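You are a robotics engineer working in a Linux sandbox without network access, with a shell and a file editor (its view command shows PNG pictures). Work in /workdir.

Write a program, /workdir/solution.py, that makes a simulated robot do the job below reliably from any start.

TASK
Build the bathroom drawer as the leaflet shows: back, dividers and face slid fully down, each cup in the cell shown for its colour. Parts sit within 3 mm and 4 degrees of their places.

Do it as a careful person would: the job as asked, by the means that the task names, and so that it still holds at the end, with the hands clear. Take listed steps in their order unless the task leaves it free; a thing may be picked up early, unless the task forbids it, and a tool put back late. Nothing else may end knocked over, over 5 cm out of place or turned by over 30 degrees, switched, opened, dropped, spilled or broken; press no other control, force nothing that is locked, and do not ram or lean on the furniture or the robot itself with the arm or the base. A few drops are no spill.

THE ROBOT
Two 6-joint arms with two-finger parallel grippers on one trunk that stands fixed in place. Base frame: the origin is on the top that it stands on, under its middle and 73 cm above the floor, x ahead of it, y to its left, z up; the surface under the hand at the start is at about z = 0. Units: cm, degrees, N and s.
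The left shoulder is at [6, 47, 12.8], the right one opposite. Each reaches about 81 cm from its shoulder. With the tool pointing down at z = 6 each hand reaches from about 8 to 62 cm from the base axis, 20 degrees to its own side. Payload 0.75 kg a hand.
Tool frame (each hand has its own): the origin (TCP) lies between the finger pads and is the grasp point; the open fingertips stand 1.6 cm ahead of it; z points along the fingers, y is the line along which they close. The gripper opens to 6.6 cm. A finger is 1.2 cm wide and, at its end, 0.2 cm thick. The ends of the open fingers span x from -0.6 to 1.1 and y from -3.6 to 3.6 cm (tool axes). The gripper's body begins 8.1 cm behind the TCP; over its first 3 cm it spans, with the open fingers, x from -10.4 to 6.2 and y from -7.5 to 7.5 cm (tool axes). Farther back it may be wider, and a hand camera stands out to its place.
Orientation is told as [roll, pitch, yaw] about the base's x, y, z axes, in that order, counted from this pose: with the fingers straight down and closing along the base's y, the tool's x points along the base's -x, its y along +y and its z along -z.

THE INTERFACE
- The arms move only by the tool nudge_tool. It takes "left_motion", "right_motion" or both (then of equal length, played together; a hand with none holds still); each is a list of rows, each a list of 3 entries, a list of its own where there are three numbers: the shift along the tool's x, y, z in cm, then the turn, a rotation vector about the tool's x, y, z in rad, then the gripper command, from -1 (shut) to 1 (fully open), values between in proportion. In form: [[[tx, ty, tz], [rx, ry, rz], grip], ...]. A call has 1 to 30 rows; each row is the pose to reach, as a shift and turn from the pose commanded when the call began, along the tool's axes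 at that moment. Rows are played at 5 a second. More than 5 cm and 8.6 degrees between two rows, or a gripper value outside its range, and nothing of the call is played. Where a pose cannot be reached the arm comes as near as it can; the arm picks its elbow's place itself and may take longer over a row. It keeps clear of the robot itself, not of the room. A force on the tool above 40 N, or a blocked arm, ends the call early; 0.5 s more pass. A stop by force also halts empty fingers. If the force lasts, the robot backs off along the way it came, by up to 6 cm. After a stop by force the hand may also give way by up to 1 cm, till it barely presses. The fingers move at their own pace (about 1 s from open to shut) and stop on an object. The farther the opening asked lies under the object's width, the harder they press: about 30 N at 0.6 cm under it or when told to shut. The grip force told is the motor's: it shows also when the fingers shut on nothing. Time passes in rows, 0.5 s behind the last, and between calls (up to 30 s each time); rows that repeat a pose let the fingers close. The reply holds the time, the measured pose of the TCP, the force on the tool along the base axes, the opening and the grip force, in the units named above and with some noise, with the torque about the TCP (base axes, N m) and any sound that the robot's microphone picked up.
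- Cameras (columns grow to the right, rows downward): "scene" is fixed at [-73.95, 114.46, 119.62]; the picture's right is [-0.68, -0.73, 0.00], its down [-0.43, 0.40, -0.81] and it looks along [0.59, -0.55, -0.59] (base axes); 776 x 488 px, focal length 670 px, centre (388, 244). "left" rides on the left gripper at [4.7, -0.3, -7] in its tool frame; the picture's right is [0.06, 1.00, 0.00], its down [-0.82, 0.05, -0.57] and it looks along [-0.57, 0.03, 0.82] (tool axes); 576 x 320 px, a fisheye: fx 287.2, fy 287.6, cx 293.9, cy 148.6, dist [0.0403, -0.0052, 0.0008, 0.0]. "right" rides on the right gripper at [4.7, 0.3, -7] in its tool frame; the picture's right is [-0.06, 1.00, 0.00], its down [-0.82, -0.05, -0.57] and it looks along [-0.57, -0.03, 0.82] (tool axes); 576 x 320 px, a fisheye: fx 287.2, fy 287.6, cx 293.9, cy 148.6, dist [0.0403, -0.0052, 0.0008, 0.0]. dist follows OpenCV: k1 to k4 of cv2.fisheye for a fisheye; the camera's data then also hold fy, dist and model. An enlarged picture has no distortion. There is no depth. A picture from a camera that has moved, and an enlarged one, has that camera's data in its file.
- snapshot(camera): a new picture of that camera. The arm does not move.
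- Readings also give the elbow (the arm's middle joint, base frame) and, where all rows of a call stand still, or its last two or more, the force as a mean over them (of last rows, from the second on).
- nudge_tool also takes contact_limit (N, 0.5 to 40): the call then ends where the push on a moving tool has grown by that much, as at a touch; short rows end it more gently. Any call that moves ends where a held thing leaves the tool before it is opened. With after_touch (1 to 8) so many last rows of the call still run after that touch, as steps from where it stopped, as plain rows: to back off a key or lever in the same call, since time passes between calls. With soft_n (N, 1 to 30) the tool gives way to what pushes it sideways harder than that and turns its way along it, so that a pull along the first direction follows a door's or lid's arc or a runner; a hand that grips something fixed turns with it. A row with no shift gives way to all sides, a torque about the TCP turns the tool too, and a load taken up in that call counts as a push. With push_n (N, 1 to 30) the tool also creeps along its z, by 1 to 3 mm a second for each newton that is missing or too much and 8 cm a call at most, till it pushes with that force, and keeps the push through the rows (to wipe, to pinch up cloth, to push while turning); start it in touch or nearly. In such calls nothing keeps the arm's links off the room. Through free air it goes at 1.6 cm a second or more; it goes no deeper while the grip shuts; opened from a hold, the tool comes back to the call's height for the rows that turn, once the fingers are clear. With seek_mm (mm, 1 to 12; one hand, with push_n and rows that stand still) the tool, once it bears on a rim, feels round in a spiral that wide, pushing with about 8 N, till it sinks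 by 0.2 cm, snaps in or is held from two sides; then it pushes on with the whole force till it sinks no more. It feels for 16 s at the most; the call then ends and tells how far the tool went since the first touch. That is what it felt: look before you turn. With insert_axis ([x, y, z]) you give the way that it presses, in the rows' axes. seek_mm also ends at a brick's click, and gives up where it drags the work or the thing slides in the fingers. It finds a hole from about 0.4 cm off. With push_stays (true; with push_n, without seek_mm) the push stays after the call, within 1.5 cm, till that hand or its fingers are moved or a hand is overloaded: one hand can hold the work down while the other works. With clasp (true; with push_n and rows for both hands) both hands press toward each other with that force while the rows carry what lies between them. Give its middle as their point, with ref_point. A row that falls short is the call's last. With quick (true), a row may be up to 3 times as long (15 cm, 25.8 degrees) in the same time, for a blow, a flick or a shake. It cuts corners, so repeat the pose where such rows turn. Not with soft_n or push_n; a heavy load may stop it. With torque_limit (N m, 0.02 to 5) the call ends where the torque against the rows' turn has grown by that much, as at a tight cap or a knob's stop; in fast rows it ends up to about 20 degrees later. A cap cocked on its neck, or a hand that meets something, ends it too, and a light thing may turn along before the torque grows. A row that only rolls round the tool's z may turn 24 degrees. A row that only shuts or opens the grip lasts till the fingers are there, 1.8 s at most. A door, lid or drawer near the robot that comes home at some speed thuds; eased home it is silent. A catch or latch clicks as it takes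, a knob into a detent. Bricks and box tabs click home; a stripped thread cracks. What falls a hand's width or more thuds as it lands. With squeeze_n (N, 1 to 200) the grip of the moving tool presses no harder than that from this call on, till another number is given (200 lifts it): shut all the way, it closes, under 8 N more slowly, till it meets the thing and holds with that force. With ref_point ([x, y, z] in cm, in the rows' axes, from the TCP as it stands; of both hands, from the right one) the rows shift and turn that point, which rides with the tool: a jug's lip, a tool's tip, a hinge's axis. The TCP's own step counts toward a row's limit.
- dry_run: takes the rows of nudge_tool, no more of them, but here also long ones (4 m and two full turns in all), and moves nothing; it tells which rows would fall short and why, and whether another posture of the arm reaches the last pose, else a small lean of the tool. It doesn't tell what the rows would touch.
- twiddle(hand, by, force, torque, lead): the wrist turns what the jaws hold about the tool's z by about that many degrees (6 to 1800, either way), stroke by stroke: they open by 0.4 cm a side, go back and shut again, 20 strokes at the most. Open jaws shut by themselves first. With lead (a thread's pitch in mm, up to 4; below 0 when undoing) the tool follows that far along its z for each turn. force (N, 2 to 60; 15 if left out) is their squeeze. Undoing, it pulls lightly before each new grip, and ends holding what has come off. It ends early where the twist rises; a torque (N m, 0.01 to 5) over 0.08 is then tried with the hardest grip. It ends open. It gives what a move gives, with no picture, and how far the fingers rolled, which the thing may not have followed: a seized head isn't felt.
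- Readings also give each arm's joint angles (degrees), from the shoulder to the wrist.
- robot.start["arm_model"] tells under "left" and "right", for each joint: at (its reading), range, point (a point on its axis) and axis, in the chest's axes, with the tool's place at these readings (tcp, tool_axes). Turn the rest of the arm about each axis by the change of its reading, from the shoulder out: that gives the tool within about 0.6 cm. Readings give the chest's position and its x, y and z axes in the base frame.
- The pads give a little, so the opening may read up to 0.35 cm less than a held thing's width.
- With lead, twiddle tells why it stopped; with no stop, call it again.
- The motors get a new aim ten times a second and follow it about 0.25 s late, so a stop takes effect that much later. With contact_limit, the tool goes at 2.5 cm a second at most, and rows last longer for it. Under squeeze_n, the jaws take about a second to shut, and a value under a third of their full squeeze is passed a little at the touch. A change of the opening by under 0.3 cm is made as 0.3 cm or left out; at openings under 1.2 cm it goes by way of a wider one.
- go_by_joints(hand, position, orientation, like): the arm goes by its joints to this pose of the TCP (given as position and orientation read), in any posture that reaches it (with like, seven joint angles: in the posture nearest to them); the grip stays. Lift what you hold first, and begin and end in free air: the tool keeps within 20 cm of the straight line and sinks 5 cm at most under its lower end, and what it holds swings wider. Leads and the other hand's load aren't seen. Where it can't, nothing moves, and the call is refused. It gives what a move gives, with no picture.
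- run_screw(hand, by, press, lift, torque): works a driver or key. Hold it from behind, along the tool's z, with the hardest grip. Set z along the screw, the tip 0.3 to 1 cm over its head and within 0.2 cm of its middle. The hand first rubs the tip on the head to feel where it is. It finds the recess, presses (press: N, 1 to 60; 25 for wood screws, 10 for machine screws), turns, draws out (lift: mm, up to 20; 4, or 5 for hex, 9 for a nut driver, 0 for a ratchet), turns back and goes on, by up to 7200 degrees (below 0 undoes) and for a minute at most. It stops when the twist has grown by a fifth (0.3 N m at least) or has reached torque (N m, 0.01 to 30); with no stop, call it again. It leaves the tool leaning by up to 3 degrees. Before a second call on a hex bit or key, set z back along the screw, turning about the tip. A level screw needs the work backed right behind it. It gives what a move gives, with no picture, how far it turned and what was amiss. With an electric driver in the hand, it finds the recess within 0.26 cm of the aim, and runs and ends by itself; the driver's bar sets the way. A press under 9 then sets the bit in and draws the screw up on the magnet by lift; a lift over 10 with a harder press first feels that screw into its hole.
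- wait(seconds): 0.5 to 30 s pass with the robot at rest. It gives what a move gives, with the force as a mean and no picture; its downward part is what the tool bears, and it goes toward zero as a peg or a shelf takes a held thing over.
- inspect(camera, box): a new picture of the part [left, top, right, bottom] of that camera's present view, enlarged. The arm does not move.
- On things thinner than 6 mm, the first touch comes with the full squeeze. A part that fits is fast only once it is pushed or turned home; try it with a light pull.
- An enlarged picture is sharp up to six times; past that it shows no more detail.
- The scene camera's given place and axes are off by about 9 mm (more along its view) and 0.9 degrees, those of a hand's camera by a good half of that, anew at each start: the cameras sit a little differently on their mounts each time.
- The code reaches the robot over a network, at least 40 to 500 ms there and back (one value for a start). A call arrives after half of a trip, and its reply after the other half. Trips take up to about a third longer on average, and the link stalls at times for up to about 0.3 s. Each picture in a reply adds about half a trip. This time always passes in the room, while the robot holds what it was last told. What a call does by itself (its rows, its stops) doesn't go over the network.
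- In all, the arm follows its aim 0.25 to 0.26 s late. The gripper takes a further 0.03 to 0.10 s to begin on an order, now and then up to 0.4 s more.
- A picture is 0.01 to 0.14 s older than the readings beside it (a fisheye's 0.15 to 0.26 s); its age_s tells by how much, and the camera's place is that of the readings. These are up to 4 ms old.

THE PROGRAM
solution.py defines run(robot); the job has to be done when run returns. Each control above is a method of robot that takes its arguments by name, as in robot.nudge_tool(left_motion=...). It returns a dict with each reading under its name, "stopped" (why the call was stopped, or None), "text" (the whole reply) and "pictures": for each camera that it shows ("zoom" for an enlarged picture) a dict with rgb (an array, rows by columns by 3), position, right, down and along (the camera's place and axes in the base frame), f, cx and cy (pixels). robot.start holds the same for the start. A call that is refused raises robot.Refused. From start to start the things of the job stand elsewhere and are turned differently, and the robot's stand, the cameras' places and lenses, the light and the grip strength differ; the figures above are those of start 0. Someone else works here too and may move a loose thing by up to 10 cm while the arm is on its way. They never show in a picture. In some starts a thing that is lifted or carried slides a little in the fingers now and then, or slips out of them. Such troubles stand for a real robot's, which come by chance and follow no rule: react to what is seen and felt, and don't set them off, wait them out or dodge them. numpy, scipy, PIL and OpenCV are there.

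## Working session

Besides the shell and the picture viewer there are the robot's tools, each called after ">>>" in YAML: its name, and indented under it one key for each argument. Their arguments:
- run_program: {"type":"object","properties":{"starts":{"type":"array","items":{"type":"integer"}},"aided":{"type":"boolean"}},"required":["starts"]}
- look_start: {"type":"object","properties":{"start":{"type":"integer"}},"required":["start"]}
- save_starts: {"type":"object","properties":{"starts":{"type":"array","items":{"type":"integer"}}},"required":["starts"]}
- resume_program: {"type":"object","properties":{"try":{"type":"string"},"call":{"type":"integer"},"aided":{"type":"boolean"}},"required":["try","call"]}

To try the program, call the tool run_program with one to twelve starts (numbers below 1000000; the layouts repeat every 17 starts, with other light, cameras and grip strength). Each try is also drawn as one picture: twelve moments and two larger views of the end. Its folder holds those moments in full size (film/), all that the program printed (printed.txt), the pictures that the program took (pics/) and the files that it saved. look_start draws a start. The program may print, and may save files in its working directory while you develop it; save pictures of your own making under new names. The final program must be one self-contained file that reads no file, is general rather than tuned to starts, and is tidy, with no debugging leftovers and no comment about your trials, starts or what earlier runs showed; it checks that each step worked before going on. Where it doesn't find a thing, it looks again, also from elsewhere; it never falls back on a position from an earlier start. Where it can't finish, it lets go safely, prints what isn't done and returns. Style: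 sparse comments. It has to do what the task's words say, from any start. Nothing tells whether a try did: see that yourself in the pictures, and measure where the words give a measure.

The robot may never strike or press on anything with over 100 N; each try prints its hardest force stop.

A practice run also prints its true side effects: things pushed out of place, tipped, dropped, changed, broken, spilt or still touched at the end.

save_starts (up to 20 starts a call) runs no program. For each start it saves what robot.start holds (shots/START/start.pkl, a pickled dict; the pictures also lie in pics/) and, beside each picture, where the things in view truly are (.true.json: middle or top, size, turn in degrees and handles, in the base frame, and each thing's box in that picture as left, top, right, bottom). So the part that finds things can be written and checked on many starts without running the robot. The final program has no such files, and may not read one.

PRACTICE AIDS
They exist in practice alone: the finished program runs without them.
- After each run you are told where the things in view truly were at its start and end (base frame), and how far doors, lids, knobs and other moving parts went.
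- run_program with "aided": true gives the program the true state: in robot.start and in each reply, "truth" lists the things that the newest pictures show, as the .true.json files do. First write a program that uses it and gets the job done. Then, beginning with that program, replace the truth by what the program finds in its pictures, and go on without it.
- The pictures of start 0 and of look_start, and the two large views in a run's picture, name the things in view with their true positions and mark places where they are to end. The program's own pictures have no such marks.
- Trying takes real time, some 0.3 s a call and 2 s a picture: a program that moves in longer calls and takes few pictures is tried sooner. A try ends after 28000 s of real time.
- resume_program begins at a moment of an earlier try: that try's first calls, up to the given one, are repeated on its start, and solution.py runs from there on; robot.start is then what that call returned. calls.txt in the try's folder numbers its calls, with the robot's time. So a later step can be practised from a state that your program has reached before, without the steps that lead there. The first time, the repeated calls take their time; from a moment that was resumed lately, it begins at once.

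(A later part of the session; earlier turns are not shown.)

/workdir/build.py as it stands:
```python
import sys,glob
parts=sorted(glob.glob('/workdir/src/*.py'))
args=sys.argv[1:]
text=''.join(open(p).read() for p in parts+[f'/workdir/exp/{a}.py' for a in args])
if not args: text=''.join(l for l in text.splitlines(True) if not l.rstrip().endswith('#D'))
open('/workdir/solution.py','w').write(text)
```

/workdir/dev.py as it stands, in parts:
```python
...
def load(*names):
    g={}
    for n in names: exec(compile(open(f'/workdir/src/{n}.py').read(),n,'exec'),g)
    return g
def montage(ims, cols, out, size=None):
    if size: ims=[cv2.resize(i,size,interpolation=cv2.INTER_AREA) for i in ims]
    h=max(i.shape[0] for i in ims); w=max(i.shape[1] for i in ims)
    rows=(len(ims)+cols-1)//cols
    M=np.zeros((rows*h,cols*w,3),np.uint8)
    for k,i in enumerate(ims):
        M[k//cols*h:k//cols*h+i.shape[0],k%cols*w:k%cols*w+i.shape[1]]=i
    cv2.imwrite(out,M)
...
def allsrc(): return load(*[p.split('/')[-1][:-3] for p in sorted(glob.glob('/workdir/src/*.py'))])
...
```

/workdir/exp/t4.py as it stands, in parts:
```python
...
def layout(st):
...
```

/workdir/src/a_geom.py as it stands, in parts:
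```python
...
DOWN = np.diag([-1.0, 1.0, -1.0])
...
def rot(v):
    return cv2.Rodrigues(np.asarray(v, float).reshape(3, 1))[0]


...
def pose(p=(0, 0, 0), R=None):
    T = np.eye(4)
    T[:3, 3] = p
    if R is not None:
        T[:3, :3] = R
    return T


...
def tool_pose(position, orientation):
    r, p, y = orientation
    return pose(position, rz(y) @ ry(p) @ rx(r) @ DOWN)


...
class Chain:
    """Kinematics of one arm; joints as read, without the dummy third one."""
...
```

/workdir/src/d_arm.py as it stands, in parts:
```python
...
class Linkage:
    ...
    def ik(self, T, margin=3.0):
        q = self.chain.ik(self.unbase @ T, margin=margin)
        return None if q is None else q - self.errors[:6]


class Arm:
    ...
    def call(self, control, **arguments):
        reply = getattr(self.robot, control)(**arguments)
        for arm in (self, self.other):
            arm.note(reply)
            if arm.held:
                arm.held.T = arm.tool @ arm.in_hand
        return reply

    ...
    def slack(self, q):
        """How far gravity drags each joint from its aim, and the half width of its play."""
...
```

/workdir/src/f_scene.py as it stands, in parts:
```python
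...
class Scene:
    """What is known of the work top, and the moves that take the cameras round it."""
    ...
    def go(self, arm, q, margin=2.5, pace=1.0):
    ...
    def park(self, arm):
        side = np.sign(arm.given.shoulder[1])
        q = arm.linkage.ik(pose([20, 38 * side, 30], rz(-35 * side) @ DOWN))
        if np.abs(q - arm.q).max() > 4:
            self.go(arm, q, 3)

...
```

```bash
cd /workdir && cut -c1-190 runs/009_start11/printed.txt | head -85
```

```text
== call 50 t=141.0 surveyed
  leaflet None 0.66 [46.8 42.7  0.3]
  #1 leaflet 0.83 [ 0.44  0.44 -0.12 -0.14 -0.37 -0.37 -0.37 -0.37 -0.37 -0.38 -0.38 -0.38]
  #2 refit cup 0.64 0.64 0.46 0.40 0.52 0.32
  cup white -0.08 [34.9 39.2  4.7]
  #3 refit cup 0.64 0.52 0.39 0.34 0.38 0.53
  cup teal 1.0 [14.1 11.2  3.8]
  #4 refit cup 0.56 0.49 0.41 0.49 0.49 0.35
  cup teal 0.45 [25.7 48.9  2.7]
  #5 refit cup 0.55 0.63 0.52 0.40 0.46 0.36
  cup white -0.17 [42.3 39.1  4.7]
== call 65 t=208.3 back
back 2.5 [('right', [0.0, 0.0, 5.5], 36)]
  #6 refit back 0.81
  #7 refit back 0.84
  closing in None [0.14 0.18] [ 2.8  2.3 -0.1]
  gripped 0.84 0.9 [0.1  0.39] [ 2.7  2.4 -0.4]
  lifted None 0.84 [-0.3 -1.  -3.1]
  #8 measure 0.84 0.81 shell moved [0.0 0.0 -0.0mm 0.0 0.0 0.0d] slid [-1.3 -1.4 3.5mm 0.4 -0.5 -0.1d] in shell [-3.4 4.4 76.3mm 0.5 0.8 -0.0d]
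  stage 6.800000000000001 None [0.4 -1.7 -1.7mm -0.6 -0.3 -0.8d] [ 4.1  5.1 -1. ]
  #9 measure 0.85 0.80 shell moved [-0.0 0.0 -0.0mm 0.0 0.0 -0.0d] slid [-0.1 -0.3 0.0mm -0.1 0.0 -0.1d] in shell [0.3 -1.7 66.6mm -0.7 -0.3 -0.7d]
  stage 5.4 None [0.6 1.1 -0.8mm 0.2 0.1 0.3d] [ 0.7 -0.6 -0.2]
  #10 measure 0.85 0.79 shell moved [0.0 0.1 -0.0mm 0.0 0.0 -0.0d] slid [0.4 0.2 -0.4mm 0.5 -2.0 0.1d] in shell [-0.7 1.1 52.8mm 0.4 2.1 0.1d]
  down None [-0.3 1.3 1.0mm 0.4 0.3 0.5d] [ 0.3 -0.6  2.9]
  #11 measure 0.87 0.75 shell moved [-0.1 -0.0 -0.0mm 0.0 0.0 0.0d] slid [-0.4 -0.1 1.4mm -0.8 -2.2 -1.0d] in shell [-3.9 1.3 -0.4mm 0.2 2.5 1.8d]
  #12 refit back 0.85
  seated [0.7 0.2 0.2mm 0.2 -0.8 -0.4d]
== call 115 t=289.4 long divider
long divider 1.1 [('right', [-1.6, 0.0, 3.6], 12)]
  #13 refit long divider 0.79 0.56
  #14 refit long divider 0.72
  closing in None [0.18 0.31] [-0.2  0.5  1.3]
  gripped 0.52 0.6 [0.04 0.55] [ 2.1  2.3 -0.3]
  lifted None 0.48 [-0.3 -0.9 -3. ]
  #15 measure 0.91 0.80 shell moved [-0.1 -0.2 0.0mm -0.0 0.0 0.0d] slid [-3.0 0.5 19.0mm 1.2 -3.3 -0.3d] in shell [-2.3 -0.6 58.5mm 1.8 3.2 0.3d]
  stage 6.800000000000001 None [-0.9 -0.1 -1.1mm 0.1 0.2 -0.3d] [4.4 5.1 1.1]
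  #16 measure 0.89 0.79 shell moved [-0.0 0.0 0.0mm -0.0 0.0 -0.0d] slid [0.4 -0.0 0.2mm -0.5 -1.2 0.4d] in shell [-1.9 0.1 66.8mm -0.1 1.5 -0.8d]
  stage 5.4 None [0.1 0.4 -0.1mm -0.0 0.3 0.2d] [3.6 6.1 0.5]
  #17 measure 0.89 0.78 shell moved [-0.0 -0.0 0.0mm -0.0 -0.0 -0.0d] slid [0.1 -0.1 -0.1mm -0.3 -0.1 0.1d] in shell [-0.0 0.2 54.3mm -0.3 0.2 0.2d]
  down None [-0.1 -0.0 -0.3mm 0.1 0.2 -0.1d] [-0.5 -1.5  7.3]
  #18 measure 0.78 0.80 shell moved [-0.1 0.0 0.0mm -0.0 0.0 -0.0d] slid [-0.6 0.0 0.2mm 0.4 -0.2 -0.2d] in shell [-0.8 0.2 -0.7mm 0.4 0.4 0.2d]
  #19 refit long divider 0.93
  seated [-0.0 0.3 -0.1mm 0.5 0.2 -0.0d]
== call 166 t=378.4 long divider
long divider 0.6 [('right', [-1.6, 0.0, 3.6], 12)]
  #20 refit long divider 0.84 0.55
  #21 refit long divider 0.60
  closing in None [0.39 0.76] [-0.4  0.5  1.3]
  gripped 0.52 0.6 [0.11 0.86] [ 2.5  4.4 -0.3]
  lifted None 0.52 [-1.  -1.1 -3.4]
  #22 measure 0.89 0.73 shell moved [0.0 0.1 0.0mm 0.0 -0.0 0.1d] slid [-1.3 1.6 -0.9mm 0.3 -0.4 0.1d] in shell [-1.6 -2.2 78.1mm 0.5 0.5 -1.0d]
  stage 6.800000000000001 None [1.3 -0.4 2.4mm -0.2 -0.1 0.3d] [ 0.  -0.4 -2.1]
  #23 measure 0.89 0.75 shell moved [-0.0 -0.0 0.0mm 0.0 -0.0 -0.0d] slid [-0.4 -0.1 0.7mm -0.1 -0.2 0.0d] in shell [1.4 -0.4 70.8mm -0.3 -0.2 0.3d]
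  stage 5.4 None [0.4 0.6 -1.4mm -0.1 -0.0 0.3d] [-0.8  0.5  2.8]
  #24 measure 0.86 0.74 shell moved [0.0 -0.0 0.0mm 0.0 -0.0 -0.0d] slid [-0.7 -0.3 -0.9mm -0.4 4.8 -0.3d] in shell [2.4 0.7 53.7mm -0.6 -4.8 0.5d]
  down None [5.2 -1.3 20.9mm -0.9 -2.1 -0.5d] [ -6.7 -14.2  17.1]
  #25 measure 0.83 0.74 shell moved [-0.1 0.1 0.0mm 0.0 -0.0 0.0d] slid [-4.7 0.3 -6.3mm 0.7 12.9 -0.4d] in shell [6.5 -0.9 30.3mm -0.3 -14.9 0.1d]
  #26 refit long divider 0.28
  seated [-0.2 0.1 -0.1mm -0.5 0.6 1.6d]
== call 217 t=471.3 short divider
short divider 0.0 [('left', [0.0, 0.0, 3.6], 0)]
  #27 refit short divider 0.90 0.67
  #28 refit short divider 0.90
  closing in None [0.23 0.31] [0.3 0.4 1.5]
  gripped 0.52 0.6 [0.15 0.51] [ 3.  -1.4  0.5]
  lifted None 0.52 [ 0.  -1.  -2.5]
  #29 measure 0.46 0.11 shell moved [0.3 -5.4 -0.0mm 0.0 0.0 0.1d] slid [-3.2 0.4 -0.8mm 0.0 -14.0 1.5d] in shell [-5.2 3.6 79.1mm 0.8 13.9 -2.0d]
  stage 6.800000000000001 None [3.7 0.6 2.8mm -0.3 -0.1 0.2d] [ 2.2 11.  10.4]
  #30 measure 0.31 0.10 shell moved [1.1 2.9 0.0mm 0.0 0.0 -0.2d] slid [-2.7 -1.2 -3.1mm -0.8 -13.3 0.5d] in shell [-10.7 2.3 74.6mm -1.4 13.2 -0.3d]
  stage 5.4 None [-4.1 -0.3 11.3mm -0.8 0.0 0.3d] [-1.7 10.8 24.7]
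  #31 measure 0.34 0.07 shell moved [-1.3 -4.2 0.0mm 0.0 -0.0 -0.3d] slid [3.5 -0.6 -6.3mm -0.4 -11.7 0.5d] in shell [-6.0 -0.9 74.2mm -1.4 11.5 -0.1d]
  STOP 257 nudge_tool stopped in row 13 (left hand): the force on the tool passed its limit at 42 N (the readings are from after the stop); the commanded pose is now the measured one
  stage 3.7 stopped in row 13 (left hand): the force on the tool passed its limit at 42 N (the readings are from after the stop); the commanded pose is now the measured one [3.7 6.4 24.0mm 0
  #32 measure 0.14 0.05 shell moved [3.0 -1.6 0.0mm 0.0 -0.0 0.5d] slid [3.3 -0.5 -2.6mm -0.3 -8.7 0.9d] in shell [3.3 10.1 66.5mm 0.6 8.2 -1.1d]
  STOP 262 nudge_tool stopped in row 12 (left hand): the force on the tool changed by as much as was asked; the commanded pose now lies on the row's line, as far along as the tool go
  down stopped in row 12 (left hand): the force on the tool changed by as much as was asked; the commanded pose now lies on the row's line, as far along as the tool got [13.1 4.5 51.0mm -1.4
  #33 measure 0.34 0.04 shell moved [7.3 -3.2 -0.0mm 0.0 0.0 1.2d] slid [5.8 0.1 -0.6mm -0.1 15.5 -0.9d] in shell [26.2 9.4 54.4mm -1.2 -13.7 -0.1d]
  #34 refit short divider 0.12
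  seated [0.1 0.3 0.1mm 0.0 -0.1 0.1d]
== call 272 t=567.5 short divider
short divider 0.0 [('left', [0.0, 0.0, 3.6], 0)]
  #35 refit short divider 0.93 0.69
  #36 refit short divider 0.94
  closing in None [0.16 0.3 ] [ 0.3 -0.6  1.6]
  gripped 0.52 0.6 [0.23 0.33] [ 3.1 -2.8 -0.4]
```

```bash
cd /workdir && cut -c1-190 runs/009_start9/printed.txt | head -100
```

```text
== call 50 t=135.1 surveyed
  leaflet None 0.72 [47.6 41.7  0.3]
  #1 leaflet 0.74 [ 0.43  0.43 -0.14 -0.15 -0.38 -0.38 -0.38 -0.39 -0.39 -0.39 -0.39 -0.39]
  #2 refit face 0.79 0.66
  #3 refit cup 0.63 0.67 0.39 0.39 0.38 0.39
  cup white -0.12 [17.4 27.8  4.7]
  #4 refit cup 0.62 0.59 0.42 0.35 0.54 0.43
  cup teal 0.72 [18.4 38.7  4.3]
  #5 refit cup 0.74 0.63 0.44 0.33 0.38 0.48
  cup white -0.13 [35.7 40.9  4.4]
  #6 refit cup 0.65 0.63 0.46 0.45 0.36 0.56
  cup teal 0.73 [28.  38.6  4.4]
== call 70 t=231.6 back
back 0.0 [('right', [0.0, 0.0, 5.5], 0)]
  #7 refit back 0.77
  #8 refit back 0.86
  closing in None [0.29 0.5 ] [ 0.7 -0.8  1.5]
  gripped 0.81 0.9 [0.56 0.84] [1.3 2.2 3.2]
  lifted None 0.81 [-0.4  1.  -3.7]
  #9 measure 0.83 0.82 shell moved [0.4 -0.4 -0.0mm -0.0 0.0 -0.0d] slid [0.9 0.8 5.7mm 0.7 0.9 -0.1d] in shell [0.8 -1.7 73.2mm 0.7 -0.8 -0.0d]
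  stage 6.800000000000001 None [-0.8 1.4 -5.6mm 0.4 0.3 0.3d] [0.4 1.8 1.1]
  #10 measure 0.81 0.82 shell moved [-0.0 0.1 -0.0mm -0.0 0.0 -0.0d] slid [0.5 0.3 -0.6mm -0.3 0.0 -0.0d] in shell [-0.5 1.0 62.4mm 0.2 0.4 0.3d]
  stage 5.4 None [-0.3 0.9 0.6mm 0.2 -0.1 -0.1d] [-0.4  1.1  1.6]
  #11 measure 0.81 0.82 shell moved [-0.1 0.0 -0.0mm -0.0 0.0 0.0d] slid [-0.0 -0.0 -0.2mm -0.1 -0.1 -0.3d] in shell [-0.6 1.0 54.4mm 0.3 0.1 0.1d]
  down None [0.6 0.7 0.7mm -0.0 -0.0 -0.3d] [0.1 0.2 3.3]
  #12 measure 0.80 0.78 shell moved [0.1 0.1 -0.0mm 0.0 0.0 0.0d] slid [1.0 0.9 -0.2mm -0.2 1.0 0.6d] in shell [2.6 -0.5 0.7mm -0.2 -1.1 -1.0d]
  #13 refit back 0.82
  seated [0.2 -0.1 0.0mm -0.0 0.3 0.1d]
== call 122 t=322.4 long divider
long divider 0.4 [('right', [-1.6, 0.0, 3.6], 0)]
  #14 refit long divider 0.76 0.67
  #15 refit long divider 0.71
  closing in None [0.07 0.61] [-0.2  0.9  1.4]
  gripped 0.51 0.6 [0.16 0.36] [ 0.  -1.1  0.1]
  lifted None 0.51 [-0.7 -0.7 -1.9]
  #16 measure 0.83 0.76 shell moved [0.3 -0.2 0.0mm 0.0 -0.0 0.0d] slid [-0.8 0.8 -0.1mm -0.1 -0.4 -0.1d] in shell [0.3 0.0 79.5mm -0.2 0.4 -0.1d]
  stage 6.800000000000001 None [0.1 0.6 -1.6mm 0.0 0.0 0.3d] [0.  1.1 1.4]
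  #17 measure 0.82 0.74 shell moved [-0.0 0.1 0.0mm 0.0 0.0 -0.0d] slid [0.2 0.5 -0.3mm 0.0 0.1 0.0d] in shell [0.3 0.2 66.2mm 0.1 0.0 0.3d]
  stage 5.4 None [-0.1 0.6 -0.3mm 0.1 -0.0 -0.1d] [0.7 1.  1.5]
  #18 measure 0.85 0.75 shell moved [-0.1 0.0 0.0mm 0.0 0.0 0.0d] slid [0.2 -0.1 -0.2mm 0.2 0.2 -0.1d] in shell [0.1 0.8 53.0mm 0.2 -0.1 -0.0d]
  down None [-0.0 0.1 0.1mm -0.2 0.1 -0.4d] [0.2 1.1 9.6]
  #19 measure 0.87 0.74 shell moved [-0.2 0.2 0.0mm 0.0 0.0 -0.1d] slid [1.3 0.2 0.1mm 0.6 0.9 0.2d] in shell [1.9 -0.1 0.3mm 0.3 -0.8 -0.5d]
  #20 refit long divider 0.88
  seated [0.2 0.4 -0.0mm 0.1 0.1 0.1d]
== call 172 t=410.4 long divider
long divider 0.6 [('right', [-1.6, 0.0, 3.6], 12)]
  #21 refit long divider 0.87 0.67
  #22 refit long divider 0.67
  closing in None [0.24 0.31] [ 0.5 -0.4  1.1]
  gripped 0.51 0.6 [0.36 0.45] [ 0.2 -0.4  5.6]
  lifted None 0.51 [ 0.1 -0.3 -2.5]
  #23 measure 0.88 0.73 shell moved [-0.2 0.2 0.0mm 0.0 0.0 0.1d] slid [-0.9 0.8 -0.7mm -0.2 -0.3 0.3d] in shell [1.2 -0.3 79.3mm -0.1 0.2 -0.5d]
  stage 6.800000000000001 None [-0.7 0.7 -2.1mm 0.1 0.3 0.3d] [2.7 7.7 0.8]
  #24 measure 0.86 0.72 shell moved [-0.0 0.0 0.0mm 0.0 0.0 0.0d] slid [0.6 0.1 -0.0mm 0.1 0.0 0.1d] in shell [-0.4 0.6 66.3mm 0.2 0.2 0.3d]
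  stage 5.4 None [0.6 0.1 2.1mm 0.1 -0.1 0.1d] [-0.7  0.6  2.8]
  #25 measure 0.87 0.72 shell moved [0.0 -0.0 0.0mm 0.0 0.0 -0.0d] slid [-0.4 0.2 -0.8mm 0.2 -0.7 0.1d] in shell [0.0 -0.0 55.7mm 0.3 0.5 0.0d]
  down None [0.8 -0.5 0.8mm 0.1 -0.3 -0.0d] [-0.8  0.   3.4]
  #26 measure 0.77 0.76 shell moved [0.3 -0.3 0.0mm 0.0 0.0 0.1d] slid [-0.1 0.2 0.7mm -0.1 -0.4 -0.3d] in shell [0.5 -0.5 -0.0mm -0.1 0.0 0.1d]
  #27 refit long divider 0.82
  seated [0.3 -0.4 -0.1mm -0.3 0.3 0.2d]
== call 224 t=502.7 short divider
short divider 0.0 [('left', [0.0, 0.0, 3.6], 0)]
  #28 refit short divider 0.92 0.67
  #29 refit short divider 0.74
  closing in None [0.31 0.57] [1.7 0.4 2.2]
  gripped 0.51 0.6 [0.16 0.24] [-2.3  1.5  0.4]
  lifted None 0.51 [-0.2  0.  -3.2]
  #30 measure 0.89 0.63 shell moved [-1.0 -0.4 -0.0mm 0.0 0.0 -0.1d] slid [-3.2 -1.2 -0.3mm -0.2 -0.0 -0.1d] in shell [-2.1 0.3 79.7mm -0.3 0.2 0.8d]
  stage 6.800000000000001 None [0.1 -0.1 -1.6mm -0.2 0.0 -0.2d] [ 1.3 -4.4 -0.2]
  #31 measure 0.89 0.73 shell moved [0.5 -0.3 -0.0mm 0.0 -0.0 0.1d] slid [0.1 0.2 -0.8mm 0.0 -0.2 0.2d] in shell [0.1 -0.1 67.2mm -0.2 0.2 -0.5d]
  stage 5.4 None [-0.1 -2.1 -0.8mm -0.2 0.0 0.5d] [-0.8 -1.2  0.8]
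  #32 measure 0.87 0.70 shell moved [0.2 0.1 -0.0mm 0.0 -0.0 0.0d] slid [-0.0 -0.1 -0.4mm 0.1 0.2 -0.1d] in shell [0.1 -2.2 52.7mm -0.2 -0.2 0.6d]
  stage 3.7 None [-0.2 -2.8 -0.7mm -0.2 -0.0 0.0d] [-0.2  0.4  1.1]
  #33 measure 0.87 0.54 shell moved [-0.7 -0.1 -0.0mm 0.0 -0.0 -0.1d] slid [0.5 -1.0 -0.1mm -0.1 0.5 -0.2d] in shell [0.8 -2.6 35.9mm -0.4 -0.5 0.4d]
  STOP 271 nudge_tool stopped in row 10 (left hand): the force on the tool changed by as much as was asked; the commanded pose now lies on the row's line, as far along as the tool go
  down stopped in row 10 (left hand): the force on the tool changed by as much as was asked; the commanded pose now lies on the row's line, as far along as the tool got [1.2 0.1 22.3mm 1.0 -
  #34 measure 0.81 0.53 shell moved [0.3 0.2 0.0mm 0.0 -0.0 0.0d] slid [0.6 -0.6 -1.8mm -1.0 1.7 0.4d] in shell [2.6 0.2 24.3mm -0.0 -2.1 -0.5d]
  #35 refit short divider 0.24
  seated [-0.6 -1.0 0.3mm 0.6 0.9 1.4d]
== call 281 t=600.3 short divider
short divider 0.0 [('left', [0.0, 0.0, 3.6], 0)]
  #36 refit short divider 0.88 0.69
  #37 refit short divider 0.75
  closing in None [0.2  0.42] [ 0.6 -1.4  1.1]
  gripped 0.51 0.6 [0.17 0.8 ] [ 3.8 -1.6 -0.4]
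  lifted None 0.51 [-0.3 -0.3 -2.6]
  #38 measure 0.91 0.80 shell moved [0.6 0.2 -0.0mm -0.0 0.0 0.1d] slid [-3.1 -0.5 -1.0mm -0.0 -0.4 -0.0d] in shell [-2.6 1.4 78.4mm 0.0 0.3 0.3d]
  stage 6.800000000000001 None [-0.2 0.1 -0.5mm -0.0 0.1 -0.2d] [ 3.2 -6.4  0.9]
  #39 measure 0.75 0.80 shell moved [-0.1 -0.1 -0.0mm -0.0 0.0 -0.0d] slid [4.1 0.4 0.2mm 0.9 -4.8 3.1d] in shell [1.1 0.1 67.8mm 0.9 4.8 -3.2d]
  stage 5.4 None [1.8 -0.8 -0.6mm -0.1 0.2 -0.1d] [ 0.3 -0.6  1.3]
  #40 measure 0.85 0.81 shell moved [-0.1 0.0 -0.0mm -0.0 0.0 -0.0d] slid [-3.9 -0.7 0.1mm -0.8 5.0 -3.1d] in shell [0.8 -0.9 53.0mm -1.0 -4.8 3.0d]
  stage 3.7 None [0.1 -0.0 -1.8mm -0.1 -0.3 -0.2d] [-0.4 -0.3  1.2]
  #41 measure 0.88 0.82 shell moved [-0.2 -0.1 -0.0mm -0.0 0.0 -0.0d] slid [0.5 -0.4 -0.6mm -0.3 -0.8 0.2d] in shell [-0.0 -0.3 35.1mm -0.5 0.6 -0.4d]
  STOP 327 nudge_tool stopped in row 11 (left hand): the force on the tool changed by as much as was asked; the commanded pose now lies on the row's line, as far along as the tool go
  down stopped in row 11 (left hand): the force on the tool changed by as much as was asked; the commanded pose now lies on the row's line, as far along as the tool got [0.6 0.2 22.2mm 0.8 -
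  #42 measure 0.83 0.81 shell moved [0.2 0.1 -0.0mm -0.0 0.0 0.0d] slid [-0.0 -0.4 -1.0mm -1.2 2.0 -0.2d] in shell [1.6 -0.0 23.2mm -0.4 -2.2 -0.5d]
  #43 refit short divider 0.29
  seated [0.3 -1.2 0.2mm 0.3 0.4 0.8d]
== call 337 t=690.8 short divider
short divider 0.0 [('left', [0.0, 0.0, 3.6], 0)]
```

```bash
cd /workdir && python - <<'E'
from dev import *
ims=[cv2.imread(f'runs/009_start9/d/{k:03d}.jpg')[:,:576] for k in (34,42,50)]+[cv2.imread(f'runs/009_start11/d/{k:03d}.jpg')[:,:576] for k in (15,24,25)]
montage(ims,3,'view/m.png')
E
cat > exp/j1.py <<'E'
import sys; sys.path[:0]=['/workdir']
from dev import *
g=allsrc(); globals().update({k:v for k,v in g.items() if not k.startswith('__')})
def series(run):
    start,log,X=pickle.load(open(f'runs/{run}/rec.pkl','rb'))
    ch={s:Chain(start['arm_model'][s],start['chest position']) for s in('left','right')}
    cmd={s:None for s in ch}; out=[]
    def qof(r,s):
        near=np.delete(r[s+'_joint angles'],2); q=ch[s].ik(tool_pose(r[s+'_position'],r[s+'_orientation']),near,-1); return near if q is None else q
    last=start
    for n,(name,kw,r) in enumerate(log):
        if not isinstance(r,dict) or 'clock' not in r: continue
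        if name=='go_by_joints': cmd[kw['hand']]=tool_pose(kw['position'],kw['orientation'])
        if name=='nudge_tool':
            s='left' if 'left_motion' in kw else 'right'; rows=kw[s+'_motion']
            if cmd[s] is not None:
                Ts=[cmd[s]]+[cmd[s]@pose(a,rot(b)) for a,b,c in rows]; q0=qof(last,s); aims=[]
                for T in Ts: aims.append(ch[s].ik(T,aims[-1] if aims else q0,-1))
                cmd[s]=None if r['stopped'] or any(a is None for a in aims) else Ts[-1]
                if cmd[s] is not None: out.append(dict(n=n+1,side=s,q0=q0,q1=qof(r,s),aims=np.array(aims),t0=last['clock'],t1=r['clock'],F=r[s+'_contact_force'],w=r[s+'_grip_width'],kw={k:v for k,v in kw.items() if 'motion' not in k}))
        last=r
    return out,ch
if __name__=='__main__':
    np.set_printoptions(precision=2,suppress=True,linewidth=190,floatmode='fixed',sign=' ')
    out,ch=series(sys.argv[1])
    for o in out:
        if int(sys.argv[2])<=o['n']<=int(sys.argv[3]):
            print(o['n'],o['side'][0],f"{len(o['aims'])-1:2d}",'daim',o['aims'][-1]-o['aims'][0],'dq',o['q1']-o['q0'],'lead',o['aims'][-1]-o['q1'])
E
python exp/j1.py 009_start9 76 118
```

```text
76 r  1 daim [-0.32  0.07 -0.08  0.30 -0.07 -1.56] dq [-0.50  0.12 -0.19  0.72 -0.22 -1.66] lead [-0.06 -0.36 -0.89 -0.06  0.37 -0.13]
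77 r  4 daim [ 0.00  0.00  0.00  0.00  0.00  0.00] dq [-0.03  0.03 -0.06  0.00  0.03 -0.04] lead [-0.03 -0.40 -0.83 -0.06  0.34 -0.09]
80 r  5 daim [ 0.62  1.40  5.33  0.24 -5.02 -0.15] dq [ 0.40  1.06  4.87  0.04 -4.87 -0.01] lead [ 0.21 -0.07 -0.34  0.13  0.17 -0.22]
81 r  3 daim [-0.85  0.30 -1.98  0.19 -0.19 -0.09] dq [-0.37  0.56 -1.30  0.36  0.06 -0.05] lead [-0.27 -0.32 -1.01 -0.04 -0.08 -0.25]
82 r  2 daim [ 0.64 -1.50  1.83 -0.37 -0.25 -0.04] dq [ 0.15 -0.70  1.04 -0.47 -0.36  0.08] lead [ 0.22 -1.12 -0.22  0.07  0.02 -0.37]
83 r  2 daim [-0.63  1.69 -1.71  0.50  0.38 -0.12] dq [-0.03  0.85 -0.97  0.47  0.28 -0.15] lead [-0.37 -0.27 -0.97  0.10  0.13 -0.34]
84 r  2 daim [-0.04 -1.64  1.76 -0.36 -0.46 -0.00] dq [-0.03 -0.88  1.02  0.01 -0.28 -0.12] lead [-0.39 -1.03 -0.23 -0.26 -0.05 -0.22]
85 r  8 daim [ 0.64  4.45  2.90 -0.08 -6.03  0.97] dq [-0.01  3.81  2.67 -0.05 -6.18  0.42] lead [ 0.26 -0.39  0.01 -0.30  0.11  0.34]
86 r  2 daim [ 0.10 -1.85  0.22 -0.05  0.44 -1.31] dq [ 0.28 -0.73 -0.02 -0.53  0.49 -0.27] lead [ 0.08 -1.52  0.25  0.18  0.06 -0.71]
87 r  2 daim [-0.74  1.38  0.24  0.68 -0.61 -0.04] dq [-0.18  0.32  0.31  0.47 -0.34 -0.50] lead [-0.48 -0.46  0.18  0.39 -0.20 -0.24]
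88 r  2 daim [ 0.00 -1.45 -1.30  0.00  0.00  1.46] dq [-0.35 -0.27 -0.64  0.37 -0.02  1.02] lead [-0.13 -1.64 -0.49  0.02 -0.18  0.19]
89 r  3 daim [ 0.56  1.32  1.80 -0.36  0.00 -1.56] dq [ 0.37 -0.03  1.34 -0.39 -0.24 -0.98] lead [ 0.06 -0.28 -0.03  0.06  0.06 -0.39]
90 r  3 daim [ 0.00  0.00  0.00  0.00  0.00  0.00] dq [ 0.11  0.23 -0.04  0.23  0.04 -0.11] lead [-0.05 -0.51  0.01 -0.18  0.02 -0.28]
91 r 13 daim [ -0.00  -7.17 -10.41   0.10  15.31   1.24] dq [-0.01 -6.33 -9.31 -0.09 15.26  0.78] lead [-0.04 -1.34 -1.09  0.02  0.08  0.19]
92 r 30 daim [ 24.98  17.65 -22.91  -0.81   5.45 184.74] dq [ 24.66  16.79 -23.09  -0.82   5.79 184.40] lead [ 0.28 -0.48 -0.91  0.02 -0.26  0.53]
93 r 16 daim [ 12.78   8.44 -11.76  -0.45   2.80  94.90] dq [ 12.77   8.50 -11.72  -0.51   2.64  95.14] lead [ 0.29 -0.55 -0.95  0.08 -0.10  0.30]
94 l 18 daim [ 17.52   9.44   9.86  32.54 -46.53 -75.84] dq [ 17.57   9.19   9.40  31.85 -46.47 -74.63] lead [ 0.14 -0.17  0.21  0.67 -0.24 -0.78]
99 r  3 daim [ 0.72  0.00  2.14 -1.05 -1.08  0.85] dq [ 0.59  0.08  1.55 -0.99 -1.16  0.80] lead [ 0.36 -0.70 -0.20  0.03  0.02  0.28]
100 r  2 daim [ 0.07 -1.39 -1.83 -0.00  0.68 -0.00] dq [ 0.05 -0.11 -1.64 -0.07  1.20  0.04] lead [ 0.38 -1.98 -0.39  0.10 -0.49  0.25]
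101 r  3 daim [ 0.00  0.00  2.39  0.00 -1.08 -1.02] dq [ 0.03 -0.01  1.37  0.10 -1.19 -0.27] lead [ 0.35 -1.98  0.63  0.00 -0.38 -0.50]
102 r  2 daim [ 0.00 -0.00 -1.55 -0.06  0.67  1.22] dq [ 0.06 -0.04 -0.55 -0.01  0.63  0.40] lead [ 0.30 -1.93 -0.38 -0.05 -0.34  0.32]
103 r  2 daim [-0.54  1.46  1.57 -0.06 -0.52 -1.18] dq [-0.03  0.38  0.86  0.02 -0.65 -0.47] lead [-0.21 -0.85  0.33 -0.13 -0.21 -0.40]
108 r  4 daim [-0.11  0.18  1.44  0.33 -1.89  1.23] dq [-0.18  0.01  1.50  0.36 -1.83  0.23] lead [-0.14 -0.75  0.28 -0.18 -0.34  0.60]
113 r 15 daim [ 0.52  2.79  6.45 -0.06 -9.25  0.33] dq [ 0.16  2.68  6.23 -0.12 -9.18  0.78] lead [ 0.22 -0.70  0.51 -0.14 -0.51  0.17]
118 r  2 daim [ 0.00  0.00  0.00  0.00  0.00  0.00] dq [-0.00 -0.06  0.15 -0.02 -0.23 -0.08] lead [ 0.21 -0.67  0.36 -0.11 -0.24  0.24]
```

View /workdir/view/m.png

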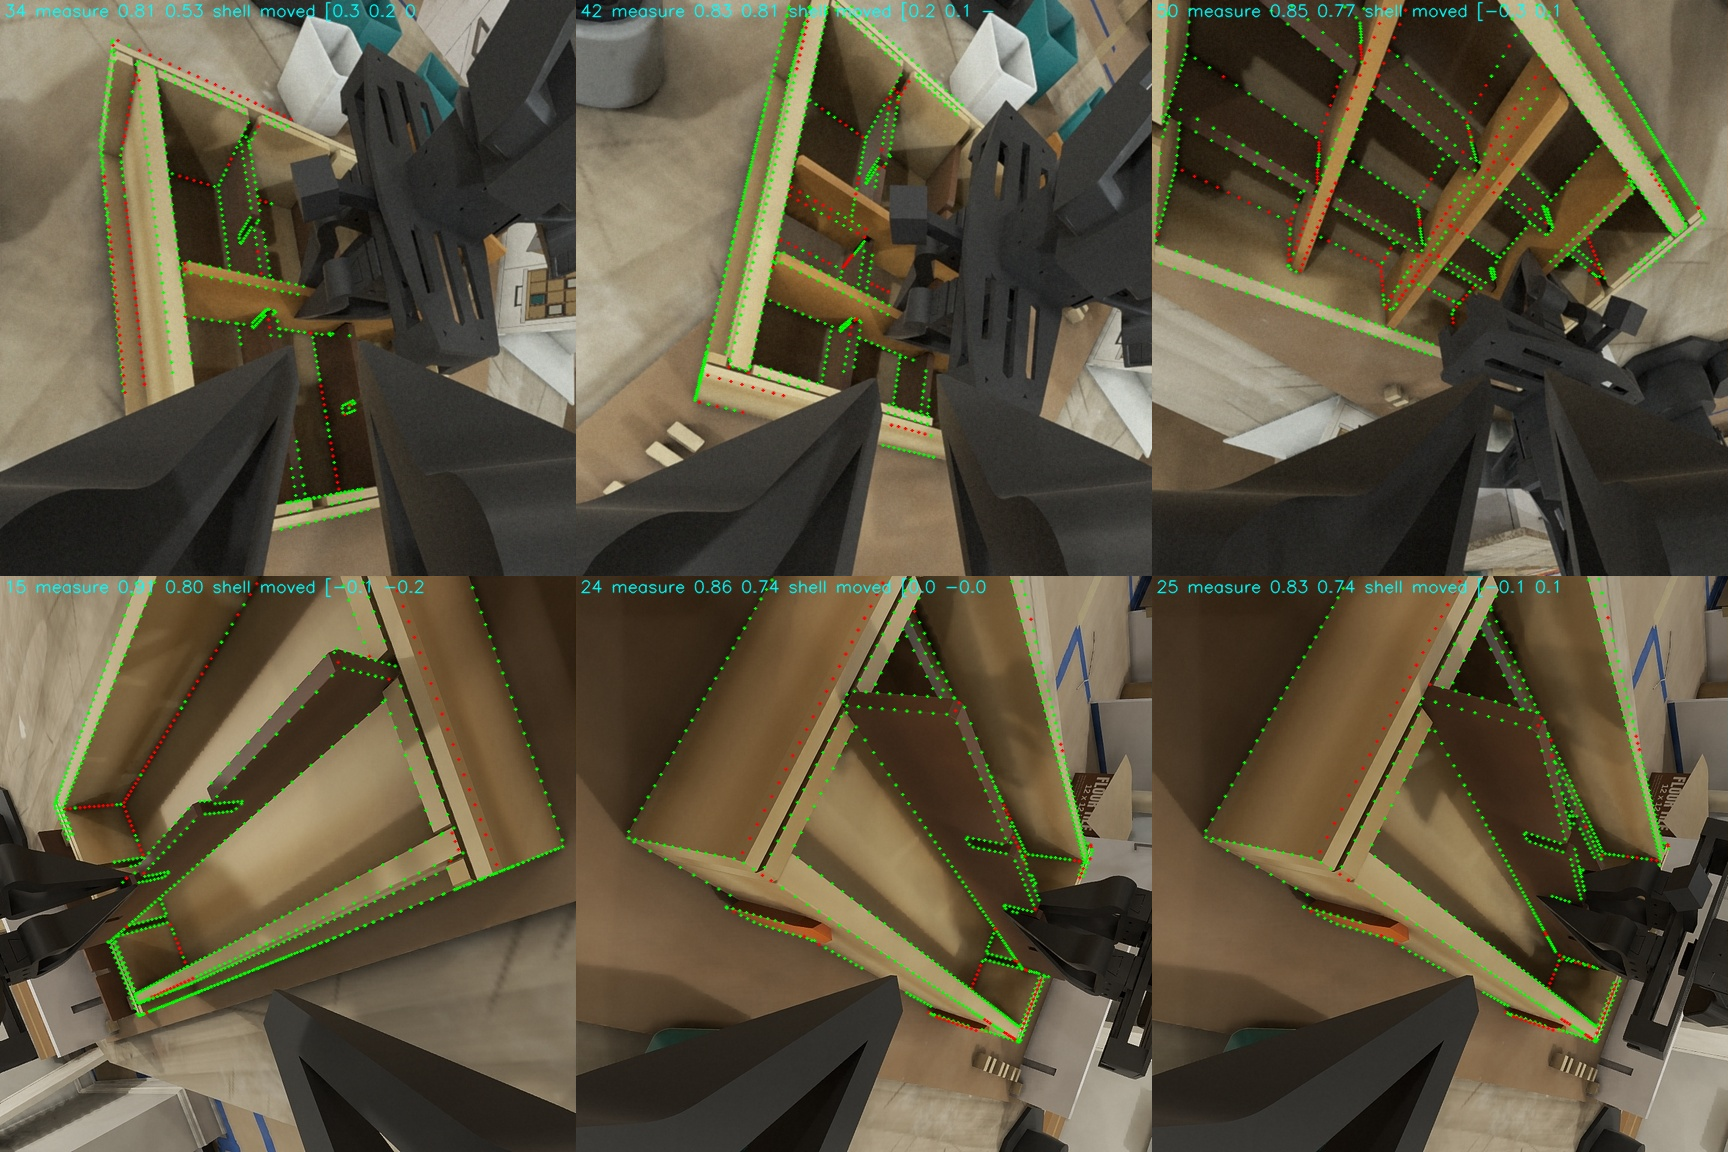

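```bash
cd /workdir && cat > exp/e6.py <<'E'

def run(robot):
    s=Scene(robot); s.unseen=[]; out=[]; rng=np.random.default_rng(0)
    for arm in s.arms: s.park(arm)
    for arm,p in ((s.right,(30,2,22)),(s.left,(26,18,22))):
        s.go(arm,arm.linkage.ik(pose(p,DOWN)))
        sag,play=arm.slack(arm.q); base=arm.aim.copy()
        def rec(tag,aims):
            q0=arm.q; arm.play(aims); q1=arm.q; out.append((arm.side,tag,np.array(aims),q0,q1,sag,play))
        for hold,top,n in ((2,1.5,24),(1,2.0,16),(2,1.3,12)):
            for k in range(5):
                c=base+rng.normal(size=6)*0.3
                rec(f'dither{hold},{n}',[c+play*(top+(0.4-top)*i/n)*(-1)**(i//hold) for i in range(n)]+[c])
        arm.call('wait',seconds=3); out.append((arm.side,'wait',np.array([arm.aim]),arm.q,arm.q,sag,play))
        for sign in (1,-1,1):
            for k in range(9):
                a=arm.aim; rec(f'ramp{sign}',[a+sign*0.1*(i+1) for i in range(2)])
        for sign in (-1,1,-1,1):
            a=arm.aim; rec(f'long{sign}',[a+sign*0.2*(i+1) for i in range(10)])
        arm.call('wait',seconds=3); out.append((arm.side,'wait',np.array([arm.aim]),arm.q,arm.q,sag,play))
        s.park(arm)
    pickle.dump(out,open('out.pkl','wb'))
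E
python build.py e6 harness
```

```text
(no output)
```

>>> run_program:
  starts: [9,11]

```text
start 9: the program ran to its end; ended at 6 s after 4 calls; force stops 0; side effects: none; picture: runs/010_start9/film.png
truly, at the start (base frame, cm): drawer shell middle [22.6, 3.4, 4.7], turned 118.0 degrees; drawer back middle [31.5, -24.8, 4.4], turned 0.0 degrees; long divider middle [31.5, -16.0, 3.5], turned 0.0 degrees; long divider middle [31.5, -20.3, 3.5], turned 0.0 degrees; short divider middle [33.5, 23.0, 3.5], turned 0.0 degrees; short divider middle [33.5, 27.0, 3.5], turned 0.0 degrees; short divider middle [33.5, 31.0, 3.5], turned 0.0 degrees; square cup middle [18.2, 38.5, 4.3], turned -138.0 degrees; square cup middle [17.4, 27.7, 4.3], turned -129.0 degrees; square cup middle [35.4, 40.9, 4.3], turned -64.0 degrees; square cup middle [27.7, 38.5, 4.3], turned -90.0 degrees; bathroom drawer face middle [27.1, -34.5, 6.0], turned 2.0 degrees; leaflet middle [56.8, 42.0, 13.3], turned -90.0 degrees
truly, at the end (base frame, cm): drawer shell middle [22.6, 3.4, 4.7], turned 118.0 degrees; drawer back middle [31.5, -24.8, 4.4], turned 0.0 degrees; long divider middle [31.5, -16.0, 3.5], turned 0.0 degrees; long divider middle [31.5, -20.3, 3.5], turned 0.0 degrees; short divider middle [33.5, 23.0, 3.5], turned 0.0 degrees; short divider middle [33.5, 27.0, 3.5], turned 0.0 degrees; short divider middle [33.5, 31.0, 3.5], turned 0.0 degrees; square cup middle [18.2, 38.5, 4.3], turned -138.0 degrees; square cup middle [17.4, 27.7, 4.3], turned -129.0 degrees; square cup middle [35.4, 40.9, 4.3], turned -64.0 degrees; square cup middle [27.7, 38.5, 4.3], turned -90.0 degrees; bathroom drawer face middle [27.1, -34.5, 6.0], turned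 2.0 degrees; leaflet middle [56.8, 42.0, 13.3], turned -90.0 degrees
Traceback (most recent call last):
  File "solution.py", line 1971, in run
    else: _run(REC)
          ~~~~^^^^^
  File "solution.py", line 1891, in run
    s.go(arm,arm.linkage.ik(pose(p,DOWN)))
    ~~~~^^^^^^^^^^^^^^^^^^^^^^^^^^^^^^^^^^
  File "solution.py", line 1102, in go
    raise NoWay(f"no free way for the {arm.side} arm")
<run_path>.NoWay: no free way for the right arm

calls 4 pics 0 t 6.3 real 4 cpu 1

start 11: the program ran to its end; ended at 7 s after 4 calls; force stops 0; side effects: none; picture: runs/010_start11/film.png
truly, at the start (base frame, cm): drawer shell middle [33.6, 4.0, 4.7], turned -90.0 degrees; drawer back middle [31.5, -24.8, 4.4], turned 0.0 degrees; long divider middle [31.5, -16.0, 3.5], turned 0.0 degrees; long divider middle [31.5, -20.3, 3.5], turned 0.0 degrees; short divider middle [33.5, 23.0, 3.5], turned 0.0 degrees; short divider middle [33.5, 27.0, 3.5], turned 0.0 degrees; short divider middle [33.5, 31.0, 3.5], turned 0.0 degrees; square cup middle [14.3, 10.7, 3.8], turned -77.0 degrees; square cup middle [35.3, 38.5, 4.3], turned -90.0 degrees; square cup middle [42.9, 38.5, 4.3], turned -90.0 degrees; square cup middle [26.3, 48.4, 2.5], turned -75.0 degrees; bathroom drawer face middle [31.5, -31.3, 6.0], turned 0.0 degrees; drawer kit board middle [31.5, 4.0, 1.4], turned -90.0 degrees; leaflet middle [56.8, 42.0, 13.3], turned -90.0 degrees
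truly, at the end (base frame, cm): drawer shell middle [33.6, 4.0, 4.7], turned -90.0 degrees; drawer back middle [31.5, -24.8, 4.4], turned 0.0 degrees; long divider middle [31.5, -16.0, 3.5], turned 0.0 degrees; long divider middle [31.5, -20.3, 3.5], turned 0.0 degrees; short divider middle [33.5, 23.0, 3.5], turned 0.0 degrees; short divider middle [33.5, 27.0, 3.5], turned 0.0 degrees; short divider middle [33.5, 31.0, 3.5], turned 0.0 degrees; square cup middle [14.3, 10.7, 3.8], turned -77.0 degrees; square cup middle [35.3, 38.5, 4.3], turned -90.0 degrees; square cup middle [42.9, 38.5, 4.3], turned -90.0 degrees; square cup middle [26.3, 48.4, 2.5], turned -75.0 degrees; bathroom drawer face middle [31.5, -31.3, 6.0], turned 0.0 degrees; leaflet middle [56.8, 42.0, 13.3], turned -90.0 degrees
Traceback (most recent call last):
  File "solution.py", line 1971, in run
    else: _run(REC)
          ~~~~^^^^^
  File "solution.py", line 1891, in run
    s.go(arm,arm.linkage.ik(pose(p,DOWN)))
    ~~~~^^^^^^^^^^^^^^^^^^^^^^^^^^^^^^^^^^
  File "solution.py", line 1102, in go
    raise NoWay(f"no free way for the {arm.side} arm")
<run_path>.NoWay: no free way for the right arm

calls 4 pics 0 t 6.8 real 4 cpu 1
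```

```bash
cd /workdir && python - <<'E'
import pickle,numpy as np,glob
np.set_printoptions(precision=2,suppress=True,linewidth=190,floatmode='fixed',sign=' ')
for r in sorted(glob.glob('runs/010_*')):
    out=pickle.load(open(r+'/out.pkl','rb'))
    for side in('right','left'):
        o=[x for x in out if x[0]==side]; print(r,side,'sag',o[0][5],'play',o[0][6])
        for tag in('dither2,24','dither1,16','dither2,12'):
            L=np.array([x[2][-1]-x[4] for x in o if x[1]==tag]); print(' ',tag,'lead',L.mean(0),'sd',L.std(0))
        if r.endswith('9') and side=='right':
            for x in o:
                if not x[1].startswith('dither'): print('   ',x[1],'dq',x[4]-x[3],'lead',x[2][-1]-x[4])
        else:
            for x in o:
                if x[1].startswith(('long','wait')): print('   ',x[1],'dq',x[4]-x[3],'lead',x[2][-1]-x[4])
E
```

```text
Traceback (most recent call last):
  File "<stdin>", line 4, in <module>
FileNotFoundError: [Errno 2] No such file or directory: 'runs/010_start11/out.pkl'
```

```bash
cd /workdir && sed -i 's/(30,2,22)/(28,-2,14)/; s/(26,18,22)/(26,12,14)/' exp/e6.py && python build.py e6 harness && python - <<'E'
import sys; sys.path[:0]=['exp']
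from t4 import *
s=layout(9)
print(s.right.linkage.ik(pose((28,-2,14),DOWN)),s.left.linkage.ik(pose((26,12,14),DOWN)),s.right.given.upper,s.right.given.fore,s.right.given.hand,s.right.given.crank,s.right.given.limits.tolist())
E
```

```text
[63.936 29.982 63.536  0.    86.482 63.936] [60.243 10.283 93.769 -0.    75.948 60.243] 30.591015020754053 29.99710819395763 19.97312944933768 11.227758691111669 [[-175.0, 175.0], [-104.0, 70.0], [2.0, 178.0], [-175.0, 175.0], [-105.0, 126.0], [-175.0, 175.0]]
```

>>> run_program:
  starts: [9,11]

```text
start 9: the program ran to its end; ended at 241 s after 104 calls; force stops 0; side effects: none; picture: runs/011_start9/film.png
truly, at the start (base frame, cm): drawer shell middle [22.6, 3.4, 4.7], turned 118.0 degrees; drawer back middle [31.5, -24.8, 4.4], turned 0.0 degrees; long divider middle [31.5, -16.0, 3.5], turned 0.0 degrees; long divider middle [31.5, -20.3, 3.5], turned 0.0 degrees; short divider middle [33.5, 23.0, 3.5], turned 0.0 degrees; short divider middle [33.5, 27.0, 3.5], turned 0.0 degrees; short divider middle [33.5, 31.0, 3.5], turned 0.0 degrees; square cup middle [18.2, 38.5, 4.3], turned -138.0 degrees; square cup middle [17.4, 27.7, 4.3], turned -129.0 degrees; square cup middle [35.4, 40.9, 4.3], turned -64.0 degrees; square cup middle [27.7, 38.5, 4.3], turned -90.0 degrees; bathroom drawer face middle [27.1, -34.5, 6.0], turned 2.0 degrees; leaflet middle [56.8, 42.0, 13.3], turned -90.0 degrees
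truly, at the end (base frame, cm): drawer shell middle [29.5, 2.9, 4.7], turned 116.0 degrees; drawer back middle [31.5, -24.8, 4.4], turned 0.0 degrees; long divider middle [31.5, -16.0, 3.5], turned 0.0 degrees; long divider middle [31.5, -20.3, 3.5], turned 0.0 degrees; short divider middle [33.5, 23.0, 3.5], turned 0.0 degrees; short divider middle [33.5, 27.0, 3.5], turned 0.0 degrees; short divider middle [33.5, 31.0, 3.5], turned 0.0 degrees; square cup middle [18.2, 38.5, 4.3], turned -138.0 degrees; square cup middle [17.4, 27.7, 4.3], turned -129.0 degrees; square cup middle [35.4, 40.9, 4.3], turned -64.0 degrees; square cup middle [27.7, 38.5, 4.3], turned -90.0 degrees; bathroom drawer face middle [27.1, -34.5, 6.0], turned 2.0 degrees; leaflet middle [56.8, 42.0, 13.3], turned -90.0 degrees
calls 104 pics 0 t 240.6 real 151 cpu 1

start 11: the program ran to its end; ended at 245 s after 104 calls; force stops 0; side effects: none; picture: runs/011_start11/film.png
truly, at the start (base frame, cm): drawer shell middle [33.6, 4.0, 4.7], turned -90.0 degrees; drawer back middle [31.5, -24.8, 4.4], turned 0.0 degrees; long divider middle [31.5, -16.0, 3.5], turned 0.0 degrees; long divider middle [31.5, -20.3, 3.5], turned 0.0 degrees; short divider middle [33.5, 23.0, 3.5], turned 0.0 degrees; short divider middle [33.5, 27.0, 3.5], turned 0.0 degrees; short divider middle [33.5, 31.0, 3.5], turned 0.0 degrees; square cup middle [14.3, 10.7, 3.8], turned -77.0 degrees; square cup middle [35.3, 38.5, 4.3], turned -90.0 degrees; square cup middle [42.9, 38.5, 4.3], turned -90.0 degrees; square cup middle [26.3, 48.4, 2.5], turned -75.0 degrees; bathroom drawer face middle [31.5, -31.3, 6.0], turned 0.0 degrees; drawer kit board middle [31.5, 4.0, 1.4],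 turned -90.0 degrees; leaflet middle [56.8, 42.0, 13.3], turned -90.0 degrees
truly, at the end (base frame, cm): drawer shell middle [33.6, 4.0, 4.7], turned -90.0 degrees; drawer back middle [31.5, -24.8, 4.4], turned 0.0 degrees; long divider middle [31.5, -16.0, 3.5], turned 0.0 degrees; long divider middle [31.5, -20.3, 3.5], turned 0.0 degrees; short divider middle [33.5, 23.0, 3.5], turned 0.0 degrees; short divider middle [33.5, 27.0, 3.5], turned 0.0 degrees; short divider middle [33.5, 31.0, 3.5], turned 0.0 degrees; square cup middle [14.3, 10.7, 3.8], turned -77.0 degrees; square cup middle [35.3, 38.5, 4.3], turned -90.0 degrees; square cup middle [42.9, 38.5, 4.3], turned -90.0 degrees; square cup middle [26.3, 48.4, 2.5], turned -75.0 degrees; bathroom drawer face middle [31.5, -31.3, 6.0], turned 0.0 degrees; leaflet middle [56.8, 42.0, 13.3], turned -90.0 degrees
calls 104 pics 0 t 245.1 real 143 cpu 1
```

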